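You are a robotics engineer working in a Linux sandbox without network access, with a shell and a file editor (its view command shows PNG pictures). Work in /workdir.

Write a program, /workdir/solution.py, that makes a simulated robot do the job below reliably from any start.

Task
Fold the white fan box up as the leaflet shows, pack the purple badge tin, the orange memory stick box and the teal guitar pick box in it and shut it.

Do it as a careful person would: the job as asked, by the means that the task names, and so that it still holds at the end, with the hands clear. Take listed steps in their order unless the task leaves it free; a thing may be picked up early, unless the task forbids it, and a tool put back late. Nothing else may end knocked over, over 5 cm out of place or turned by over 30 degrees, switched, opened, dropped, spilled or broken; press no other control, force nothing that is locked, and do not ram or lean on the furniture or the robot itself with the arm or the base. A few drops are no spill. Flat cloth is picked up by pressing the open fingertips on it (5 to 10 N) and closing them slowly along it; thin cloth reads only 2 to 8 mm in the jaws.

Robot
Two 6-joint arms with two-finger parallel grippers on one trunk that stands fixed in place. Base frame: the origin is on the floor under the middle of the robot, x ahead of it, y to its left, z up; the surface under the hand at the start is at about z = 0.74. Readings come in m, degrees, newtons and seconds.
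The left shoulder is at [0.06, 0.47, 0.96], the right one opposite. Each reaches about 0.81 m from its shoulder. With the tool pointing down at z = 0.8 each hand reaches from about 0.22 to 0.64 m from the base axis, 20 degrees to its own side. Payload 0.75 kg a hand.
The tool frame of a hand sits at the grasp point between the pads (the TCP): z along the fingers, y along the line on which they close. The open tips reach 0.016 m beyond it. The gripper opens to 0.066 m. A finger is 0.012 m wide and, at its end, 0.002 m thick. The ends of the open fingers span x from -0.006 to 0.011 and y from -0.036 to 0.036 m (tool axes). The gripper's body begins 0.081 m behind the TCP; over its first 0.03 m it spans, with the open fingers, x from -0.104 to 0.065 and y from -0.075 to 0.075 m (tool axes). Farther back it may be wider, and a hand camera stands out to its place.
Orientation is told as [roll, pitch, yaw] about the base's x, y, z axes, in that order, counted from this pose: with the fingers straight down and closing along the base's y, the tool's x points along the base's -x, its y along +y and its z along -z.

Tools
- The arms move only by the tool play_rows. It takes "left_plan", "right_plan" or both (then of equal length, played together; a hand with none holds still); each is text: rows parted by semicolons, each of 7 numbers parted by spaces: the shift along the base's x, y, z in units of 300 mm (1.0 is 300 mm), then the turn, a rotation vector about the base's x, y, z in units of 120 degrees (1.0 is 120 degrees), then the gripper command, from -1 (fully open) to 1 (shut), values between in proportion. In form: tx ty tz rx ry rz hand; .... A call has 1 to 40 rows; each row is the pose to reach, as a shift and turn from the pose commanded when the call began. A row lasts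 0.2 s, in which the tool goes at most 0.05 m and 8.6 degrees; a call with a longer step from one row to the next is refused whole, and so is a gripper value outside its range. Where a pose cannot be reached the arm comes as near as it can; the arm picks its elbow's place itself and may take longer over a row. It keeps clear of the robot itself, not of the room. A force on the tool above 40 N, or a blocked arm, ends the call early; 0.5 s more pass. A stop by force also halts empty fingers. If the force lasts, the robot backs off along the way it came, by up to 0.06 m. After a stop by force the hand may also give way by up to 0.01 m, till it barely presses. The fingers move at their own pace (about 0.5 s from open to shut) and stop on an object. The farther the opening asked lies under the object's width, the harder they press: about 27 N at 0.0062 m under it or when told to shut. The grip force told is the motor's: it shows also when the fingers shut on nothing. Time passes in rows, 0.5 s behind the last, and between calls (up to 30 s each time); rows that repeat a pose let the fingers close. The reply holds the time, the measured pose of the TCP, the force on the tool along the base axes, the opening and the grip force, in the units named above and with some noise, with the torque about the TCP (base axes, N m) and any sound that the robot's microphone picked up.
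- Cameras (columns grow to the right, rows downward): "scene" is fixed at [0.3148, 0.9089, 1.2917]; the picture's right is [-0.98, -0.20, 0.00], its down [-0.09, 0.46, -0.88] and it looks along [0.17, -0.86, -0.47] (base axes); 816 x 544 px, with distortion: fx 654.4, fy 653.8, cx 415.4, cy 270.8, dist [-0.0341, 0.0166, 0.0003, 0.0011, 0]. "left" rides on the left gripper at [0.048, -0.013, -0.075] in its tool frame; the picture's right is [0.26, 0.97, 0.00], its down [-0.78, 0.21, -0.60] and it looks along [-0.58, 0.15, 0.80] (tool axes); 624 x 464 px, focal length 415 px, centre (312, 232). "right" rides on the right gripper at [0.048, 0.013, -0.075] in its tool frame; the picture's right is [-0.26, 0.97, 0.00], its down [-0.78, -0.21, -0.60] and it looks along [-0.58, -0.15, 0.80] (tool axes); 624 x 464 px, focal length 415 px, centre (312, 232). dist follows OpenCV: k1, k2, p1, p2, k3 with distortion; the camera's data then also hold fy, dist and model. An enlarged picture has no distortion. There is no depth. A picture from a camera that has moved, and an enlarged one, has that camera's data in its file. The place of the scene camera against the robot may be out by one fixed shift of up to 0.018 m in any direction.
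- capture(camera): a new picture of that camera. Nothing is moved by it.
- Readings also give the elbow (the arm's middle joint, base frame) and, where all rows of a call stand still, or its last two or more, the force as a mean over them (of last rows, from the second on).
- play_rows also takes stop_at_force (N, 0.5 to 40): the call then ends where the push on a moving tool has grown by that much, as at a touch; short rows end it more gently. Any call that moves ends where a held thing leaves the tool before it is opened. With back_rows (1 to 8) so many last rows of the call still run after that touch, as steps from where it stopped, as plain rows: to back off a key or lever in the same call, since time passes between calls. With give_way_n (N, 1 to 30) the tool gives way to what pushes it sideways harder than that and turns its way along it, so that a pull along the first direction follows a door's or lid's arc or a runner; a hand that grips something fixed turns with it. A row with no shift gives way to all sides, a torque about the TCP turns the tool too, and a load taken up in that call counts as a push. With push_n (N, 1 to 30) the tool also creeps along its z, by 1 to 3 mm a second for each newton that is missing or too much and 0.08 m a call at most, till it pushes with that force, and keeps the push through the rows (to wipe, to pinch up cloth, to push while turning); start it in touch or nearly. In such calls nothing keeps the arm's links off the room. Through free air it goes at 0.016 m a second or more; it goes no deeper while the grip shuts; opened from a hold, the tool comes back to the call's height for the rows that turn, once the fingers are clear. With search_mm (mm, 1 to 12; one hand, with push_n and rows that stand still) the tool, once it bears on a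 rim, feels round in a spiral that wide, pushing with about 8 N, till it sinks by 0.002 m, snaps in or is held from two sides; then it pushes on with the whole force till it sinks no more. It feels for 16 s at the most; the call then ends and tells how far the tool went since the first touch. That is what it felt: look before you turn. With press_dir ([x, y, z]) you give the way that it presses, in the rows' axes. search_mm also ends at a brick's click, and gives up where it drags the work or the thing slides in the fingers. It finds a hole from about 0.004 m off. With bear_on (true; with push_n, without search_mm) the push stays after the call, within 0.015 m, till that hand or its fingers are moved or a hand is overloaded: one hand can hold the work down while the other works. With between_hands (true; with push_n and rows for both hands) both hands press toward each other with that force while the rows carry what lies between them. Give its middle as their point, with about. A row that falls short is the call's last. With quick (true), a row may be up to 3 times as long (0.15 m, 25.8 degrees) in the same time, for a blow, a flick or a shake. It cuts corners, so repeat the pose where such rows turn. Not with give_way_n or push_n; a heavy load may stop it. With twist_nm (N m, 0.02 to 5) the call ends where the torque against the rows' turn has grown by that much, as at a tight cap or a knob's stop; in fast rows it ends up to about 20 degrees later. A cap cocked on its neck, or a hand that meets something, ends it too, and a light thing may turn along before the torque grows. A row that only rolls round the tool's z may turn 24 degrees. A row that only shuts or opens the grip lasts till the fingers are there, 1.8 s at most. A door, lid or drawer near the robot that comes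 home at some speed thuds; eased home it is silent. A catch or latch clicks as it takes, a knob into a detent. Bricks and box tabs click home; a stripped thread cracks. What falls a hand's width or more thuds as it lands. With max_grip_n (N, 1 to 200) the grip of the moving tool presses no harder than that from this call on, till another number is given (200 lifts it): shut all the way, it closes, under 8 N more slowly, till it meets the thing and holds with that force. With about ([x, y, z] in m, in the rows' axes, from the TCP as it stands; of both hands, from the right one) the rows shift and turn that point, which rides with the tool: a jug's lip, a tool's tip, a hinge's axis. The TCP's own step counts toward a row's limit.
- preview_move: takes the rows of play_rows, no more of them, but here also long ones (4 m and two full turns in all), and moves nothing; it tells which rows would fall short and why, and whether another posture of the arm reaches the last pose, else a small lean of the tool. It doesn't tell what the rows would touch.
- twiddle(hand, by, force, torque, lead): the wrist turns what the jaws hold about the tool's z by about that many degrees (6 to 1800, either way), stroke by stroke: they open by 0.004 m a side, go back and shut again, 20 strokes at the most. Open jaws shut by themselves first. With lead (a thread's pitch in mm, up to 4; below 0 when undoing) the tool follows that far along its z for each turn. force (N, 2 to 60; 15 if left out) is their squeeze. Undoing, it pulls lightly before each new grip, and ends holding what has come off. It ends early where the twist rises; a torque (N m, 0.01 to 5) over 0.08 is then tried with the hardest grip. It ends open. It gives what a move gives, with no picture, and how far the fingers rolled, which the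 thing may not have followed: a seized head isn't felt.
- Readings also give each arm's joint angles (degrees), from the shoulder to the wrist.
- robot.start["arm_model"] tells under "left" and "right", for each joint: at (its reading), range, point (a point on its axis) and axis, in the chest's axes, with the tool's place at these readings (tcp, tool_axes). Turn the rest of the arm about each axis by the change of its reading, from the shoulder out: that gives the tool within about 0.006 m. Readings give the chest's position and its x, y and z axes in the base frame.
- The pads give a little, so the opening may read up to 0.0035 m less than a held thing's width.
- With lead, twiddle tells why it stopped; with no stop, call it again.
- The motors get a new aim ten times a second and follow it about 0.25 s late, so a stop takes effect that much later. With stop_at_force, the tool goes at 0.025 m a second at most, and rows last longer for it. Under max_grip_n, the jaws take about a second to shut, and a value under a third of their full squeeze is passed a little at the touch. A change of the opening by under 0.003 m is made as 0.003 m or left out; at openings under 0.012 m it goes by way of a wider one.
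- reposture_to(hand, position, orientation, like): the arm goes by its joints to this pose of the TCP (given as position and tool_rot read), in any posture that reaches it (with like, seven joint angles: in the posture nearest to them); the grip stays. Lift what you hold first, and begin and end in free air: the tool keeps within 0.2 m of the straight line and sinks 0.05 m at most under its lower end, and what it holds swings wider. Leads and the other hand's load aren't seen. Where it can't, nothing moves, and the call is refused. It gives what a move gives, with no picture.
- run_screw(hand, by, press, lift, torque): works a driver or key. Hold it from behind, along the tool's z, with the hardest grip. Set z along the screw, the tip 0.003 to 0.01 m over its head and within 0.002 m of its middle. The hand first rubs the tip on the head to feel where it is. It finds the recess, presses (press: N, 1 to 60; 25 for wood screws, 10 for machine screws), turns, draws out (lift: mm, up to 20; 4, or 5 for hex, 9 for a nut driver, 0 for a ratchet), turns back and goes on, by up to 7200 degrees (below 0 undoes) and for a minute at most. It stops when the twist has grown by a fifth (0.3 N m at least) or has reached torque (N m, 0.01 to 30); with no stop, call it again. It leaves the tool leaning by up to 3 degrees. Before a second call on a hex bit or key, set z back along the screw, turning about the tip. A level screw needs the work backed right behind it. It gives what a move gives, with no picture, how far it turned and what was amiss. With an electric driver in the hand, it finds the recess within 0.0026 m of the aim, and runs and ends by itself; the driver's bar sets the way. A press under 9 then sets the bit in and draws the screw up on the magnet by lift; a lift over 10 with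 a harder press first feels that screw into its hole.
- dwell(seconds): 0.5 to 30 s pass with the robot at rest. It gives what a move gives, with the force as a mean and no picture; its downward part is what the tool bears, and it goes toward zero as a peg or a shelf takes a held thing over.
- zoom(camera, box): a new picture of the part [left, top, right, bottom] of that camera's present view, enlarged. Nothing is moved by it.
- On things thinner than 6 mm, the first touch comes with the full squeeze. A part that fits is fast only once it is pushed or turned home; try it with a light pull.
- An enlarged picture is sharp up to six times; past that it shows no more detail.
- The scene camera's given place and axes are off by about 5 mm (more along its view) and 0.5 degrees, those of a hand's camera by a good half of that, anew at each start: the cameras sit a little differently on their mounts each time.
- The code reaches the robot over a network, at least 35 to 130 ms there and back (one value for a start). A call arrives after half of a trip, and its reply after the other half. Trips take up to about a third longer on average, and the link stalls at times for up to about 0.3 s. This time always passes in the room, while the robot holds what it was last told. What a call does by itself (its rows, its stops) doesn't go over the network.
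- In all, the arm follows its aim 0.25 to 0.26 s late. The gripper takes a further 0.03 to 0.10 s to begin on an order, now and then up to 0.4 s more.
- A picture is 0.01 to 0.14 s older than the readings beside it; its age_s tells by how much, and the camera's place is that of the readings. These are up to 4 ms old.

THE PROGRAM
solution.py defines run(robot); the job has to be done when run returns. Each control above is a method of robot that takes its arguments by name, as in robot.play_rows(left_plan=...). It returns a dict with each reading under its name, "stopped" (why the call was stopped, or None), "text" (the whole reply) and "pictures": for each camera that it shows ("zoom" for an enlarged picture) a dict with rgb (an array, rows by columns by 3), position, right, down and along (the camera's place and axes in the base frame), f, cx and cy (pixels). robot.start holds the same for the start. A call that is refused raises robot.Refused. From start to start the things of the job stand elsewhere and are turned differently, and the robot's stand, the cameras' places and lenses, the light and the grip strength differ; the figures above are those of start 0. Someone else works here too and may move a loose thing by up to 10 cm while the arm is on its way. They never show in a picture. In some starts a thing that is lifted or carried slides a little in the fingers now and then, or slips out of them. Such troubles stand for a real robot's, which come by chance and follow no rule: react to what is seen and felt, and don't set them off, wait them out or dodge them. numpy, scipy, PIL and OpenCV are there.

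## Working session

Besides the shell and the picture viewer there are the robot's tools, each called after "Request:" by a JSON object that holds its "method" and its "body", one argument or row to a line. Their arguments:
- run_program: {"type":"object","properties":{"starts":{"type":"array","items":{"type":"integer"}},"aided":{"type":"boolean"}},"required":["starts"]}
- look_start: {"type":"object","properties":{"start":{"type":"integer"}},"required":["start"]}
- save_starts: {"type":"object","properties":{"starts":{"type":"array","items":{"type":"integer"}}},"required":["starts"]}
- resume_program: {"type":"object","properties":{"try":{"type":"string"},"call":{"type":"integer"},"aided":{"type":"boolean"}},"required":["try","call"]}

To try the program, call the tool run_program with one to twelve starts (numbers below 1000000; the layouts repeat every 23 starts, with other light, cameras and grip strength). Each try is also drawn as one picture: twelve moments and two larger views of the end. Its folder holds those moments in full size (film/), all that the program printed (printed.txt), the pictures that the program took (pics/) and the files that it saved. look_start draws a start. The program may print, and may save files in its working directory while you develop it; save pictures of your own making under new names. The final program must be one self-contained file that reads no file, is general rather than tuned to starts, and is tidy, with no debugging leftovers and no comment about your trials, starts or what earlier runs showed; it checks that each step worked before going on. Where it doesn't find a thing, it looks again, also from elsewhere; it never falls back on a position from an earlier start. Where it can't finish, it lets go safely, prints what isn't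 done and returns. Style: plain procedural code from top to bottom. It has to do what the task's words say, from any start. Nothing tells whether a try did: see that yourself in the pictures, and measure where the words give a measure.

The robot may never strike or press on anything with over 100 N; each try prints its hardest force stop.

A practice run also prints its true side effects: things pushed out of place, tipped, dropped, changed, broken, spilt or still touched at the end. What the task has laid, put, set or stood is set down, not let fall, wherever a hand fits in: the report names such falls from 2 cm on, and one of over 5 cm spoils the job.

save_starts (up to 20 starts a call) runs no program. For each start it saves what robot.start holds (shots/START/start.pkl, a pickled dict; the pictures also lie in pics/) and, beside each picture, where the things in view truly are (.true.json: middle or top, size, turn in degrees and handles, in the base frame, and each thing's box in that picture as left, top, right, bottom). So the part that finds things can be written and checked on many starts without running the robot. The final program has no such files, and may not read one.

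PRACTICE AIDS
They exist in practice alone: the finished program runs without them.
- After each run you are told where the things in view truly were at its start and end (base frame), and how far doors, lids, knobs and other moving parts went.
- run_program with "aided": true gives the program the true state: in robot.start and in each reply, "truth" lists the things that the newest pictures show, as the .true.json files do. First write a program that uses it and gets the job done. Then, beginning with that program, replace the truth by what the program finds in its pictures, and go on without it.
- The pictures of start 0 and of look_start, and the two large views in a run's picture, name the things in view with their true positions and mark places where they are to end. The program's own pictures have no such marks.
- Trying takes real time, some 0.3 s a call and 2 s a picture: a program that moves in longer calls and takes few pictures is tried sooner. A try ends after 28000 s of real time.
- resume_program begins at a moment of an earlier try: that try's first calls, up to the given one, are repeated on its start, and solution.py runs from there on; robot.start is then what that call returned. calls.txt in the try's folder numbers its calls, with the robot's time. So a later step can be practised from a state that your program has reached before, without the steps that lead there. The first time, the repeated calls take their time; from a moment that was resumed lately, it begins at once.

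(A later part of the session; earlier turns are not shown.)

```bash
cd /workdir; ls; ls runs | tail -5; wc -l src/*.py dev/*.py; cat src/a_arm.py
```

```text
dev
pics
runs
shots
solution.py
src
start0
034_start19
035_start19
036_start19
037_start19
038_start19
  349 src/a_arm.py
  322 src/b_card.py
   36 src/c_cal.py
  237 src/d_fold.py
   68 src/z_dev.py
   45 dev/ba.py
   55 dev/ba2.py
  104 dev/base.py
    7 dev/build.py
  176 dev/card.py
   21 dev/e1.py
   12 dev/e10.py
   27 dev/e11.py
   13 dev/e12.py
   19 dev/e2.py
   20 dev/e3.py
   16 dev/e4.py
   18 dev/e5.py
   21 dev/e6.py
    7 dev/e7.py
    8 dev/e8.py
    7 dev/e9.py
   19 dev/fr.py
   14 dev/fr2.py
    8 dev/lib.py
   15 dev/m1.py
    3 dev/m2.py
    8 dev/m3.py
   14 dev/m4.py
   14 dev/mont.py
  101 dev/old_fold.py
   18 dev/t1.py
   13 dev/t2.py
   18 dev/t3.py
   14 dev/t4.py
   16 dev/t5.py
    4 dev/t6.py
    9 dev/t7.py
   22 dev/t8.py
   29 dev/t9.py
 1927 total
import numpy as np
import cv2
from scipy.spatial.transform import Rotation

UP = np.array([0.0, 0.0, 1.0])
DOWN = np.diag([-1.0, 1.0, -1.0])
HANDS = ('left', 'right')
TABLE = 0.74
OPEN = 0.066
TIP = 0.016
JOINTS = [0, 1, 3, 4, 5, 6]
SOFTNESS = np.array([.9, .26, .25, 1.0, .9, 4.0])  # degrees that each joint gives under 1 N m
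STATE = {}
ARM = {h: {} for h in HANDS}


class Stuck(Exception):
    """A step could not be done."""


# ---------------------------------------------------------------- poses

def sin(deg):
    return np.sin(np.radians(deg))


def cos(deg):
    return np.cos(np.radians(deg))


def unit(v):
    return np.asarray(v, float) / np.linalg.norm(v)


def exp(w):
    return cv2.Rodrigues(np.asarray(w, float))[0]


def log(R):
    return Rotation.from_matrix(R).as_rotvec()


def rot(axis, deg):
    return exp(unit(axis) * np.radians(deg))


def pose(p=(0, 0, 0), R=np.eye(3)):
    T = np.eye(4)
    T[:3, :3], T[:3, 3] = R, p
    return T


def inv(T):
    return pose(-T[:3, :3].T @ T[:3, 3], T[:3, :3].T)


def apply(T, X):
    return np.asarray(X, float) @ T[:3, :3].T + T[:3, 3]


def turn_about(point, axis, deg):
    R = rot(axis, deg)
    return pose(np.asarray(point, float) - R @ point, R)


def between(A, B, t):
    return pose(A[:3, 3] + (B[:3, 3] - A[:3, 3]) * t, exp(log(B[:3, :3] @ A[:3, :3].T) * t) @ A[:3, :3])


def apart(A, B):
    """Distance and angle in degrees between two poses."""
    return np.linalg.norm(A[:3, 3] - B[:3, 3]), np.degrees(np.linalg.norm(log(A[:3, :3] @ B[:3, :3].T)))


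def axes(z, y):
    """Tool orientation with the fingers along z, closing along y."""
    z = unit(z)
    y = unit(np.asarray(y, float) - z * np.dot(y, z))
    return np.column_stack([np.cross(y, z), y, z])


# ---------------------------------------------------------------- arms

def chain(h, q):
    """Tool pose, Jacobian and joint places for joint angles q."""
    m = ARM[h]
    T, turns, points = m['chest'], [], []
    for axis, point, angle in zip(m['axis'], m['point'], q - m['at']):
        turns.append(T[:3, :3] @ axis)
        points.append(T[:3, :3] @ point + T[:3, 3])
        R = exp(axis * np.radians(angle))
        T = T @ pose(point - R @ point, R)
    T = T @ m['tool']
    turns, points = np.array(turns), np.array(points)
    return T, np.vstack([np.cross(turns, T[:3, 3] - points).T, turns.T]), points


def fk(h, q):
    return chain(h, q)[0]


def ik(h, T, q):
    """Joint angles near q for tool pose T, or None."""
    q = np.array(q, float)
    for _ in range(40):
        F, J, _ = chain(h, q)
        e = np.r_[T[:3, 3] - F[:3, 3], cv2.Rodrigues(T[:3, :3] @ F[:3, :3].T)[0].ravel()]
        if np.abs(e).max() < 2e-5:
            return q
        d = np.degrees(np.linalg.solve(J.T @ J + 1e-6 * np.eye(6), J.T @ e))
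        q += d * min(1, 25 / np.abs(d).max())
    return None


def joint_room(h, q):
    """Degrees left to the nearest joint limit or singular posture; below 0 if q is not usable."""
    if q is None:
        return -99.0
    low, high = ARM[h]['range'].T
    return min((q - low - 6).min(), (high - 6 - q).min(), q[2] - 22, 158 - q[2], abs(q[4]) - 8)


def postures(h, T):
    """The usable elbow-up joint angles for tool pose T."""
    found = []
    wrist = T[:3, 3] - .2 * T[:3, 2] - apply(ARM[h]['chest'], ARM[h]['point'][1])
    if not .12 < np.linalg.norm(wrist) < .59:
        return found
    waist = np.degrees(np.arctan2(wrist[1], wrist[0])) * ARM[h]['axis'][0][2]
    for roll in (-90, 90):
        q = ik(h, T, [waist, 25, 90, 0, 60, roll])
        if q is not None:
            break
    if q is not None:
        for flip in (q, q * [1, 1, 1, 1, -1, 1] + [0, 0, 0, 180, 0, 180]):
            flip = (flip + 180) % 360 - 180
            if joint_room(h, flip) > 0:
                found.append(flip)
    return found


def weight_torque(h, q):
    T, J, points = chain(h, q)
    masses = ((1, .8, (points[1] + points[2]) / 2), (2, .6, (points[2] + points[4]) / 2), (4, .9, points[4] + .08 * T[:3, 2]),
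              (5, .1, points[4] + .09 * T[:3, 2] - .07 * T[:3, 0]))
    return np.array([sum(np.cross(c - points[j], -9.81 * m * UP) @ J[3:, j] for k, m, c in masses if k >= j) for j in range(6)])


def servo_error(h, q):
    """Per joint, in degrees: how far it sags under the arm's weight, and how far friction makes it trail."""
    g = weight_torque(h, q)
    return g * [0, -.11, -.11, .3, -.15, -4], np.array([.18, .27 + .07 * abs(g[1]), .38, .18, .22, .15])


def read_pose(h):
    r = STATE['reply']
    return pose(r[h + '_position'], Rotation.from_euler('xyz', r[h + '_tool_rot'], degrees=True).as_matrix() @ DOWN)


def read_joints(h):
    q = np.array(STATE['reply'][h + '_joint angles'])[JOINTS]
    fine = ik(h, read_pose(h), q)
    return q if fine is None or np.abs(fine - q).max() > .5 else fine


def joints(h):
    return read_joints(h) + ARM[h]['offset']


def tool(h):
    return fk(h, joints(h))


def aim(h):
    return fk(h, ARM[h]['q'])


def force(h):
    return np.array(STATE['reply'].get(h + '_mean force', STATE['reply'][h + '_ft_force']))


def opening(h):
    return STATE['reply'][h + '_finger_gap']


def set_up(robot):
    start = robot.start
    STATE.update(robot=robot, reply=start)
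    for h in HANDS:
        m = start['arm_model'][h]
        ARM[h].update({k: np.array(m[k], float)[JOINTS] for k in ('at', 'range', 'point', 'axis')})
        ARM[h].update(chest=pose(start['chest position'], np.array(start['chest axes']).T), offset=np.zeros(6), gap=OPEN,
                      tool=pose(m['tcp'], exp(log(np.array(m['tool_axes']).T))), push=np.zeros(3))
        ARM[h]['axis'] /= np.linalg.norm(ARM[h]['axis'], axis=1)[:, None]
        ARM[h]['q'] = read_joints(h)
        ARM[h]['sent'] = fk(h, ARM[h]['q'] + servo_error(h, ARM[h]['q'])[0])


def send(plans, **options):
    """Play rows given as commanded poses and openings. False if the call ended early."""
    rows = {}
    for h, plan in plans.items():
        last = ARM[h]['sent']
        rows[h + '_plan'] = ';'.join(' '.join('%.6f' % x for x in np.r_[
            (T[:3, 3] - last[:3, 3]) / .3, np.degrees(log(T[:3, :3] @ last[:3, :3].T)) / 120,
            np.clip(1 - 2 * gap / OPEN, -1, 1)]) for T, gap in plan)
    reply = STATE['reply'] = STATE['robot'].play_rows(**rows, **options)
    ended = bool(reply['stopped']) or 'out of reach' in reply['text']
    for h, plan in plans.items():
        ARM[h]['sent'], ARM[h]['gap'] = plan[-1]
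    for h in HANDS if 'force' in (reply['stopped'] or '') else plans if ended else ():
        ARM[h].update(sent=read_pose(h), q=joints(h), push=np.zeros(3), lost=True)
    for l in reply['text'].split('\n'):  # DEV
        if not l.startswith(('stopped', 'left', 'right', 'chest', 'time', 'stops so')):  # DEV
            print('TEXT', l[:150])  # DEV
    if ended:  # DEV
        print('ENDED', str(reply['stopped'])[:STATE.get('verb', 70)])  # DEV
    return not ended


def play(plans, push=(0, 0, 0), **options):
    """Take the hands through lists of (true joint angles, opening), making up for sag and friction. With push the
    commands lie so far beyond that the fingertips press with that force on what they touch."""
    count = max(len(p) for p in plans.values())
    commands = {}
    for h, plan in plans.items():
        before, way = (ARM[h]['q'], ARM[h].get('way', 0)) if ARM[h]['push'].any() else (joints(h), np.zeros(6))
        commands[h] = []
        for i, (q, gap) in enumerate(plan + plan[-1:] * (count - len(plan))):
            if np.abs(q - before).max() > 1e-3:
                way = np.clip((q - before) / .06, -1, 1)
            sag, friction = servo_error(h, q)
            T, J, _ = chain(h, q)
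            load = ARM[h]['push'] + (push - ARM[h]['push']) * min((i + 1) / min(count, 3), 1)
            give = SOFTNESS * (J.T @ np.r_[load, np.cross(T[:3, 2] * TIP, load)])
            commands[h].append((fk(h, q - ARM[h]['offset'] + sag + way * friction + give), gap))
            before = q
        ARM[h].update(q=before, way=way, push=np.array(push, float))
    limit = 2.9 if options.get('quick') else .97
    rows = {h: [] for h in plans}
    for i in range(count):
        last = {h: rows[h][-1][0] if rows[h] else ARM[h]['sent'] for h in plans}
        n = max(int(max(np.divide(apart(last[h], commands[h][i][0]), (.05, 8.6))) / limit) + 1 for h in plans)
        for h in plans:
            rows[h] += [(between(last[h], commands[h][i][0], (k + 1) / n), commands[h][i][1]) for k in range(n)]
    total = len(next(iter(rows.values())))
    return all(send({h: r[k:k + 40] for h, r in rows.items()}, **options) for k in range(0, total, 40))


def line(h, poses, gap=None, step=.03, turn=6.5, start=None):
    """A plan along straight lines through these tool poses."""
    q = ARM[h]['q'] if start is None else start
    A, plan = fk(h, q), []
    for B in poses:
        n = int(max(np.divide(apart(A, B), (step, turn))) + .999) or 1
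        for i in range(n):
            q = ik(h, between(A, B, (i + 1) / n), q)
            if joint_room(h, q) < -4:
                raise Stuck('the %s arm does not reach' % h)
            plan.append((q, ARM[h]['gap'] if gap is None else gap))
        A = B
    return plan


def swing(h, goal, gap=None, start=None):
    """A plan straight through joint space."""
    q = ARM[h]['q'] if start is None else start
    way = [fk(h, q + (goal - q) * t) for t in np.linspace(0, 1, 9)]
    n = int(8 * max(max(np.divide(apart(A, B), (.04, 8))) for A, B in zip(way, way[1:]))) + 1
    return [(q + (goal - q) * (i + 1) / n, ARM[h]['gap'] if gap is None else gap) for i in range(n)]


def move(h, poses, gap=None, step=.03, turn=6.5, **options):
    return play({h: line(h, poses, gap, step, turn)}, **options)


def grip(h, gap, **options):
    return send({h: [(ARM[h]['sent'], gap)]}, **options)


def settle(h, tolerance=.0007, tries=3):
    """Nudge the command until the hand is where it is meant to be."""
    for _ in range(tries):
        off = ARM[h]['q'] - joints(h)
        if np.linalg.norm(apply(aim(h), TIP * UP) - apply(tool(h), TIP * UP)) < tolerance and np.abs(off).max() < .6:
            return
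        sag, friction = servo_error(h, ARM[h]['q'])
        rest = read_joints(h) + sag
        lead = ik(h, ARM[h]['sent'], rest) - rest
        way = np.sign(off) * (np.abs(off) > .04)
        lead = np.where(way == 0, lead, way * np.maximum(way * lead, .85 * friction) + off)
        send({h: [(fk(h, rest + lead), ARM[h]['gap'])]})


def resync(h):
    """Make the commanded pose known again by giving it outright, in free air."""
    q = read_joints(h)
    T = fk(h, q + servo_error(h, q)[0])
    turn = Rotation.from_matrix(T[:3, :3] @ DOWN).as_euler('xyz', degrees=True)
    STATE['reply'] = STATE['robot'].reposture_to(hand=h, position=T[:3, 3].tolist(), orientation=turn.tolist(),
                                                 like=STATE['reply'][h + '_joint angles'])
    ARM[h].update(sent=T, q=joints(h), lost=False)


def lifted(T, height):
    return pose(height * UP) @ T


def lowest(h, q):
    """Height of the hand's lowest part over the table."""
    return np.vstack(arm_bodies(h, q, ARM[h]['gap'])[:6])[:, 2].min() - TABLE


def room_along(h, q, poses):
    """The least joint room on the way through these poses, less something for wide swings of the wrist."""
    try:
        way = np.array([q] + [p for p, _ in line(h, poses, step=.04, turn=10, start=q)])
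    except Stuck:
        return -99.0
    return min(min(joint_room(h, p) for p in way), 25) - max(np.abs(np.diff(way, axis=0)).max(initial=0) - 20, 0)


def choose(h, options):
    """Of several lists of poses, the one that the arm follows best: its index, first joint angles and room."""
    rated = [(room_along(h, q, poses[1:]), -np.abs(q - ARM[h]['q']).max(), i, q)
             for i, poses in enumerate(options) for q in postures(h, poses[0])]
    if not rated or max(r[0] for r in rated) < -3:
        raise Stuck('the %s arm does not reach' % h)
    room, _, i, q = max(rated, key=lambda r: r[0] + r[1] / 30)
    return i, q, room


def travel(h, goal, gap=None, clear=.1):
    """Go to these joint angles over the top of the work."""
    for extra in (0, .04, .08, .12, .16, .2):
        ends = [ik(h, lifted(fk(h, q), max(clear + extra - lowest(h, q), 0)), q) for q in (ARM[h]['q'], goal)]
        if ends[0] is not None and ends[1] is not None and min(
                lowest(h, ends[0] + (ends[1] - ends[0]) * t) for t in np.linspace(0, 1, 12)) > clear - .015:
            break
    else:
        raise Stuck('the %s arm finds no way' % h)
    plan = line(h, [fk(h, ends[0])], step=.04) + swing(h, ends[1], gap, ends[0])
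    if ARM[h].get('lost'):
        play({h: plan})
        resync(h)
        plan = []
    play({h: plan + line(h, [fk(h, goal)], gap, start=ends[1])})
```

```bash
cd /workdir; cat src/b_card.py src/c_cal.py
```

```text
# ---------------------------------------------------------------- the box as a model
# Box frame: origin on the table under the middle of the floor panel, u to the box's right,
# v towards the lid, z up. Outlines are those of the flat blank, in mm.
THICK = 0.003
DIM = {'side':131.7,'sv': 66.4, 'eu0': 89.5, 'eu1': 129.8, 'fe': 124.6, 'fc': 104.2, 'ec': 119.8, 'be': 118.1, 'bc': 98.0, 'wall': 86.9, 'top': 83.9, 'iw': 81.0, 'iv': 164.3, 'lid': 82.8, 'lv': 242.3, 'wu': 119.2, 'w0': 119.9, 'w1': 159.7, 'w2': 221.0, 'w3': 235.1, 'wa': 122.4, 'wb': 91.8, 'wc': 133.2, 'wd': 103.8, 't0': 77.4, 't1': 65.7, 'tv': 278.7}


def make_panels(d):
    """name: (parent, hinge point, hinge axis, outline, indices of the outline's creased sides)"""
    def both(pts):
        return pts + [(-u, v) for u, v in pts[::-1]]
    panels = {
        'floor': (None, (0, 0), (1, 0), both([(86.5, -69), (86.5, 69)]), (0, 1, 2, 3)),
        'front': ('floor', (0, -69), (-1, 0), both([(d['wall'], -114), (d['wall'], -69)]), (1, 3)),
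        'top': ('front', (0, -114), (-1, 0), both([(d['top'], -121), (d['top'], -114)]), (1, 3)),
        'inner': ('top', (0, -121), (-1, 0), both([(d['iw'], -d['iv']), (d['top'], -121)]), (1,)),
        'back': ('floor', (0, 69), (1, 0), both([(d['wall'], 69), (d['wall'], 114.2)]), (1, 3)),
        'lid': ('back', (0, 114.2), (1, 0), both([(d['lid'], 114.2), (d['lid'], d['lv'])]), (0, 1, 2, 3)),
        'tuck': ('lid', (0, d['lv']), (1, 0), both([(d['t0'], d['lv']), (d['t1'], d['tv'])]), (3,))}
    for name, s in (('L', -1), ('R', 1)):
        def flip(pts):
            return [(s * u, v) for u, v in pts]
        panels['side' + name] = ('floor', (s * 86.5, 0), (0, -s), flip(
            [(86.5, -d['sv']), (d['side'], -d['sv']), (d['side'], d['sv']), (86.5, d['sv'])]), (0, 2, 3))
        panels['front_ear' + name] = ('side' + name, (0, -65.8), (-1, 0), flip(
            [(d['eu0'], -d['fe']), (d['ec'], -d['fe']), (d['eu1'], -d['fc']), (d['eu1'], -65.8), (d['eu0'], -65.8)]), (3,))
        panels['back_ear' + name] = ('side' + name, (0, 65.8), (1, 0), flip(
            [(d['eu0'], d['be']), (d['ec'], d['be']), (d['eu1'], d['bc']), (d['eu1'], 65.8), (d['eu0'], 65.8)]), (3,))
        panels['wing' + name] = ('lid', (s * 82.3, 0), (0, -s), flip(
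            [(d['lid'], d['w0']), (d['wb'], d['wa']), (d['wd'], d['wc']), (d['wu'], d['w1']), (d['wu'], d['w2']),
             (d['lid'], d['w3'])]), (5,))
    return panels


PANELS = make_panels(DIM)


def panel_poses(angles):
    """Pose of every panel (flat coordinates to box frame) for these crease angles."""
    out = {}
    for name, (parent, point, axis, _, _) in PANELS.items():
        p = np.r_[np.array(point) / 1000, THICK / 2]
        R = rot(np.r_[axis, 0], angles.get(name, 0.0))
        out[name] = (out[parent] if parent else np.eye(4)) @ pose(p - R @ p, R)
    return out


def prism(outline):
    """Half-spaces (n, c) with n.x <= c of a panel: its cut sides, then its upper and lower face."""
    a = np.array(outline, float) / 1000
    e = np.roll(a, -1, 0) - a
    n = np.column_stack([e[:, 1], -e[:, 0]]) / np.linalg.norm(e, axis=1)[:, None]
    n *= np.sign(((a - a.mean(0)) * n).sum(1))[:, None]
    return (np.vstack([np.column_stack([n, 0 * n[:, 0]]), UP, -UP]), np.r_[(n * a).sum(1), THICK, 0.0])


def cast(eye, rays, normals, offsets):
    """Where rays enter a convex body: distance (inf for a miss) and index of the face."""
    along = rays @ normals.T
    with np.errstate(divide='ignore', invalid='ignore'):
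        t = (offsets - normals @ eye) / along
    enter = np.where(along < 0, t, -np.inf)
    near, far = enter.max(1), np.where(along > 0, t, np.inf).min(1)
    return np.where((near < far) & (near > 0), near, np.inf), enter.argmax(1)


def finger_points(gap, s):
    """Corners of one finger in the tool frame; s is the side it is on."""
    rings = ((.016, .0065, 0, .002), (-.034, .025, .004, .024), (-.049, .030, .006, .028), (-.085, .022, .007, .028))
    return np.array([(x * w + .0025 - .002 * s, s * (gap / 2 + y), z) for z, w, y0, y1 in rings for x in (-1, 1) for y in (y0, y1)])


def camera_pose(pic):
    return pose(pic['position'], exp(log(np.column_stack([pic['right'], pic['down'], pic['along']]))))


def project(pic, C, X):
    """Pixels and depths of points X for a camera at pose C."""
    q = (X - C[:3, 3]) @ C[:3, :3]
    z = np.maximum(q[:, 2], 1e-4)
    return np.column_stack([q[:, 0] / z * pic['f'] + pic['cx'], q[:, 1] / z * pic['f'] + pic['cy']]), q[:, 2]


def pixel_rays(pic, C, px):
    return np.column_stack([(px[:, 0] - pic['cx']) / pic['f'], (px[:, 1] - pic['cy']) / pic['f'], np.ones(len(px))]) @ C[:3, :3].T


def edge_samples(spacing=.004):
    """Points along the panels' rims on both faces: panel, point, direction, side index, face height."""
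    out = []
    for i, (_, _, _, outline, _) in enumerate(PANELS.values()):
        a = np.array(outline, float) / 1000
        for k in range(len(a)):
            e = a[(k + 1) % len(a)] - a[k]
            n = max(1, int(np.linalg.norm(e) / spacing))
            for t in (np.arange(n) + .5) / n:
                out += [np.r_[i, a[k] + e * t, z, e / np.linalg.norm(e), 0, k] for z in (0, THICK)]
    return np.array(out)


def what_is_seen(poses, eye, rays):
    """For each ray the depth, the panel hit (-1: none) and whether it is hit on a cut side."""
    depth, panel, cut = np.full(len(rays), np.inf), np.full(len(rays), -1), np.zeros(len(rays), bool)
    for i, (name, (_, _, _, outline, creases)) in enumerate(PANELS.items()):
        T = poses[name]
        t, face = cast(T[:3, :3].T @ (eye - T[:3, 3]), rays @ T[:3, :3], *prism(outline))
        nearer = t < depth
        depth[nearer], panel[nearer] = t[nearer], i
        cut[nearer] = ((face < len(outline)) & ~np.isin(face, creases))[nearer]
    return depth, panel, cut


def visible_edges(pic, C, angles, samples):
    """The model's rim points that show as card against a cut edge (kind 0) or against the table (kind 1)."""
    poses = panel_poses(angles)
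    T = np.array(list(poses.values()))[samples[:, 0].astype(int)]
    X = np.einsum('nij,nj->ni', T[:, :3, :3], samples[:, 1:4]) + T[:, :3, 3]
    px, z = project(pic, C, X)
    tangent = project(pic, C, X + 1e-4 * np.einsum('nij,nj->ni', T[:, :3, :3], samples[:, 4:7]))[0] - px
    normal = tangent[:, ::-1] * [1, -1] / (np.linalg.norm(tangent, axis=1)[:, None] + 1e-12)
    h, w = pic['rgb'].shape[:2]
    keep = (z > .02) & (px[:, 0] > 3) & (px[:, 0] < w - 4) & (px[:, 1] > 3) & (px[:, 1] < h - 4)
    samples, X, px, z, normal = samples[keep], X[keep], px[keep], z[keep], normal[keep]
    da, pa, ca = what_is_seen(poses, C[:3, 3], pixel_rays(pic, C, px + 1.3 * normal))
    db, pb, cb = what_is_seen(poses, C[:3, 3], pixel_rays(pic, C, px - 1.3 * normal))
    white_a, white_b = (pa >= 0) & ~ca, (pb >= 0) & ~cb
    own = ((pa == samples[:, 0]) | (pb == samples[:, 0])) & (np.minimum(da, db) > z - .004)
    edge = what_is_seen(poses, C[:3, 3], pixel_rays(pic, C, px))[0] > z - .0012
    keep = own & edge & (white_a != white_b)
    normal[white_a] *= -1
    kind = np.where(ca | cb, 0, 1)
    return samples[keep], normal[keep], kind[keep]


def channels(pic):
    """Log brightness and greenness of a picture, kept with it."""
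    if 'channels' not in pic:
        rgb = cv2.GaussianBlur(pic['rgb'].astype(np.float32), (0, 0), .7)
        pic['channels'] = np.log(rgb.mean(2) + 25), np.log(rgb[..., 1] + 12) - np.log(rgb[..., 0] + 12)
    return pic['channels']


def profiles(image, px, normal, reach):
    s = np.arange(-reach, reach + .01, .5)
    at = (px[:, None] + s[None, :, None] * normal[:, None]).astype(np.float32)
    return cv2.remap(image, at[..., 0], at[..., 1], cv2.INTER_LINEAR, borderMode=cv2.BORDER_REPLICATE), s


def edge_response(pic, px, normal, kind, reach):
    """How much each place along the normals looks like the expected edge (0 to about 1)."""
    light, green = channels(pic)
    l, s = profiles(light, px, normal, reach + 2)
    g, _ = profiles(green, px, normal, reach + 2)
    hidden, _ = profiles(pic['hidden'], px, normal, reach + 2)
    dark, greener = l[:, :-8] - l[:, 8:], g[:, 8:] - g[:, :-8]
    fine = np.where(kind[:, None] == 0, l[:, 3:-5] - l[:, 5:-3], (g[:, 5:-3] - g[:, 3:-5]) * 2 + .5 * (l[:, 3:-5] - l[:, 5:-3]))
    strength = np.where(kind[:, None] == 0, dark / .7, np.maximum(greener / .2, (dark - .5) / .7))
    strength = np.clip(strength, 0, 1) * (hidden[:, 4:-4] < .01) * np.clip((pic['table_green'] - g[:, :-8]) / .1, 0, 1)
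    return strength, fine, s[4:-4]


def find_edges(pic, px, normal, kind, reach):
    """Offset along each normal of the best edge nearby, and its strength."""
    strength, fine, s = edge_response(pic, px, normal, kind, reach)
    peak = np.zeros(fine.shape, bool)
    peak[:, 1:-1] = (fine[:, 1:-1] >= fine[:, :-2]) & (fine[:, 1:-1] > fine[:, 2:])
    score = strength * peak * np.exp(-.5 * (s / (.8 * reach)) ** 2) * np.sqrt(np.clip(fine / .3, 0, 1))
    k = np.clip(score.argmax(1), 1, len(s) - 2)
    i = np.arange(len(k))
    a, b, c = fine[i, k - 1], fine[i, k], fine[i, k + 1]
    return s[k] + .25 * np.clip((a - c) / np.minimum(a - 2 * b + c, -1e-6), -1, 1), strength[i, k] * (score[i, k] > .05)


def model_points(samples, angles):
    T = np.array(list(panel_poses(angles).values()))[samples[:, 0].astype(int)]
    return np.einsum('nij,nj->ni', T[:, :3, :3], samples[:, 1:4]) + T[:, :3, 3]


# ---------------------------------------------------------------- fitting the model to pictures

BOX = {'pose': None, 'angles': {}}
SAMPLES = edge_samples()
SEEN = {'scene': np.zeros(6), 'left': np.zeros(6), 'right': np.zeros(6)}


def shifted(x):
    return pose(x[:3], exp(x[3:]))


def hide_body(mask, pic, C, points):
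    """Mark the convex hull of these points, as far as it lies ahead of the camera."""
    local = apply(inv(C), points)
    ahead, behind = local[local[:, 2] > .01], local[local[:, 2] <= .01]
    if len(ahead) and len(behind):
        t = (ahead[:, None, 2] - .01) / (ahead[:, None, 2] - behind[None, :, 2])
        ahead = np.vstack([ahead, (ahead[:, None] + t[..., None] * (behind[None] - ahead[:, None])).reshape(-1, 3)])
    if len(ahead) > 2:
        cv2.fillConvexPoly(mask, cv2.convexHull(project(pic, np.eye(4), ahead)[0].astype(np.int32)), 1)


def corners(x, y, z):
    return np.array([(a, b, c) for a in x for b in y for c in z], float)


def arm_bodies(h, q, gap):
    """The arm as clouds of points whose hulls cover it: two fingers, then the rest."""
    T, _, points = chain(h, q)
    hand = [finger_points(gap, -1), finger_points(gap, 1), corners((-.03, .03), (-.075, .075), (-.11, -.081)),
            corners((.03, .067), (-.027, .027), (-.105, -.07)), corners((-.106, 0), (-.025, .025), (-.15, -.1)),
            corners((-.035, .035), (-.03, .03), (-.22, -.1))]
    cube = corners(*[(-.03, .03)] * 3)
    return [apply(T, b) for b in hand] + [np.vstack([points[a] + cube, points[b] + cube]) for a, b in ((4, 2), (2, 0))]


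def view_pose(view, offset=None, mount=None):
    """Where the camera of a picture truly was."""
    cam = view['camera']
    mount = SEEN[cam] if mount is None else mount
    if cam == 'scene':
        return camera_pose(view) @ shifted(mount)
    return fk(cam, view['q'] + (ARM[cam]['offset'] if offset is None else offset)) @ view['mount'] @ shifted(mount)


def as_view(pic, cam):
    """A picture with what is needed to place it, and with the robot's own parts marked."""
    view = dict(pic, camera=cam, table_green=.15)
    if cam != 'scene':
        view['q'] = read_joints(cam)
        view['mount'] = inv(fk(cam, view['q'])) @ camera_pose(pic)
    C, mask = view_pose(view), np.zeros(pic['rgb'].shape[:2], np.uint8)
    for h in HANDS:
        for body in arm_bodies(h, joints(h), opening(h))[:2 if h == cam else None]:
            hide_body(mask, view, C, body)
    black = (cv2.GaussianBlur(pic['rgb'].max(2), (0, 0), 1) < 70).astype(np.uint8)
    black = cv2.morphologyEx(black, cv2.MORPH_OPEN, np.ones((17, 17), np.uint8)) & cv2.dilate(mask, np.ones((61, 61), np.uint8))
    view['hidden'] = cv2.dilate(mask | black, np.ones((13, 13), np.uint8)).astype(np.float32)
    VIEWS.append((view, dict(BOX['angles']), BOX['pose'], STATE['reply'].get('truth')))  # DEV
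    return view


def look(cam):
    return as_view(STATE['robot'].capture(camera=cam)['pictures'][cam], cam)


def look_from_afar(centre, radius):
    """An enlarged picture of the scene camera around a point."""
    pic = STATE['robot'].start['pictures']['scene'] if 'scene' not in STATE else STATE['scene']
    (at,), (depth,) = project(pic, camera_pose(pic) @ shifted(SEEN['scene']), np.array([centre]))
    size = np.array(pic['rgb'].shape[1::-1])
    half = np.minimum(np.array([1, size[1] / size[0]]) * max(radius / depth * pic['f'], size[0] / 12), size / 2)
    at = np.clip(at, half, size - half)
    box = [int(x) for x in np.r_[at - half, at + half]]
    return as_view(STATE['robot'].zoom(camera='scene', box=box)['pictures']['zoom'], 'scene')


def fit(views, spread, reaches):
    """Fit the box to the edges in these pictures. spread names what may change, and by about how much:
    'box' (6 numbers), creases (degrees), a camera's mount or an arm's joint offsets. Returns the share of
    each panel's expected edge points that was found, and how many were expected."""
    blocks, sigma = {}, []
    slack = [.0007] * 3 + [.0025] * 3
    for key, s in list(spread.items()) + [(i, slack) for i in range(len(views))]:
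        s = np.atleast_1d(s)
        blocks[key] = np.arange(len(sigma), len(sigma) + len(s))
        sigma += list(s)
    sigma = np.array(sigma, float)
    x = np.zeros(len(sigma))

    def part(x, key, size=6):
        return x[blocks[key]] if key in blocks else np.zeros(size)

    def angles_of(x):
        return {name: BOX['angles'].get(name, 0.0) + part(x, name, 1)[0] for name in PANELS}

    def eye(x, i):
        cam = views[i]['camera']
        offset = None if cam == 'scene' else ARM[cam]['offset'] + part(x, cam + ' joints')
        C = view_pose(views[i], offset, SEEN[cam] + part(x, cam))
        return inv(BOX['pose'] @ shifted(part(x, 'box'))) @ C @ shifted(part(x, i))

    creases = [k for k in blocks if k in PANELS]
    for reach in reaches:
        H, g = np.eye(len(x)), -x / sigma
        found, wanted = np.zeros(len(PANELS)), np.zeros(len(PANELS))
        angles = angles_of(x)
        for i, view in enumerate(views):
            C = eye(x, i)
            samples, normal, kind = visible_edges(view, C, angles, SAMPLES)
            X = model_points(samples, angles)
            px, depth = project(view, C, X)
            free = view['hidden'][px[:, 1].astype(int), px[:, 0].astype(int)] == 0
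            if free.sum() < 3:
                continue
            samples, normal, kind, X, px, depth = (a[free] for a in (samples, normal, kind, X, px, depth))
            per_mm = view['f'] / depth / 1000
            search = np.clip(reach * np.median(per_mm), 2.5, 70)
            d, strength = find_edges(view, px, normal, kind, np.round(search))
            np.add.at(wanted, samples[:, 0].astype(int), 1)
            np.add.at(found, samples[:, 0].astype(int), (strength > .4) & (np.abs(d) < np.maximum(1.5, per_mm)))
            J = np.zeros((len(d), len(x)))
            for key in [k for k in ('box', view['camera'], view['camera'] + ' joints', i) if k in blocks] + creases:
                for j in blocks[key]:
                    y = x.copy()
                    y[j] += sigma[j] * 1e-3
                    moved = project(view, C, model_points(samples, angles_of(y))) if key in PANELS else project(view, eye(y, i), X)
                    J[:, j] = ((moved[0] - px) * normal).sum(1) * 1e3
            weight = (strength > .4) / (1 + (4 * d / search) ** 2) / (search / 2) ** 2
            H += J.T @ (J * weight[:, None])
            g += J.T @ (weight * d)
        x += sigma * np.linalg.solve(H, g)
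    BOX['angles'] = angles_of(x)
    BOX['pose'] = BOX['pose'] @ shifted(part(x, 'box'))
    for cam in SEEN:
        SEEN[cam] = SEEN[cam] + part(x, cam)
    for h in HANDS:
        ARM[h]['offset'] = ARM[h]['offset'] + part(x, h + ' joints')
        ARM[h]['q'] = ARM[h]['q'] + part(x, h + ' joints')
    doubt = sigma * np.sqrt(np.diag(np.linalg.inv(H)))
    return dict(share=found.sum() / max(wanted.sum(), 1), found=dict(zip(PANELS, found)), wanted=dict(zip(PANELS, wanted)),
                doubt={key: doubt[j] for key, j in blocks.items()})


ON_TABLE = np.array([1, 1, .01, .002, .002, 6])
JOINT_DOUBT = [.8, .8, .8, 2.5, 1.5, 2.0]
MOUNT_DOUBT = [.003] * 3 + [.005] * 3


def viewing_posture(h, target, distance, tilt, heading, spin):
    """Joint angles with which the hand's camera looks at a point from this far, tilted towards a heading."""
    R = rot([-sin(heading), cos(heading), 0], -tilt) @ rot(UP, spin) @ DOWN
    ray = unit([-.45, .1 if h == 'left' else -.1, .9])
    T = pose(target - R @ (np.array([.048, 0, -.075]) + ray * distance), R)
    found = [q for q in postures(h, T) if q[4] > 0 and abs(q[3]) < 80]
    return found[0] if found and T[2, 3] > TABLE + .09 else None


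def calibrate(h, count=8):
    """Look at the flat blank from several postures and work out the arm's joint offsets and its camera's place."""
    rng = np.random.default_rng(1)
    options = []
    for _ in range(400):
        target = apply(BOX['pose'], [rng.uniform(-.06, .06), rng.uniform(-.08, .12), 0])
        q = viewing_posture(h, target, rng.uniform(.2, .36), rng.uniform(0, 45), rng.uniform(0, 360), rng.uniform(-150, 150))
        if q is not None and unit(target - apply(fk(h, q), [.048, 0, -.075]))[2] < -.6 and joint_room(h, q) > 6:
            options.append(q)
    chosen = [min(options, key=lambda q: np.abs(q - ARM[h]['q']).sum())]
    while len(chosen) < count:
        chosen.append(max(options, key=lambda q: min(np.linalg.norm((q - c) * [2, 1, 1, 1.5, 1.5, .7]) for c in chosen)))
    views, first = [], (ARM[h]['offset'], SEEN[h])
    while chosen:
        q = chosen.pop(int(np.argmin([np.abs(c - ARM[h]['q']).max() for c in chosen])))
        play({h: swing(h, q)})
        views.append(look(h))
    r = fit(views, {'box': ON_TABLE * .004, h + ' joints': JOINT_DOUBT, h: MOUNT_DOUBT}, (25, 18, 12, 8, 5, 3, 2, 1.5, 1, 1))
    print(h, r['share'], ARM[h]['offset'], r['doubt'][h + ' joints'], SEEN[h] * 1000, r['doubt'][h] * 1000)  # DEV
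    return views
```

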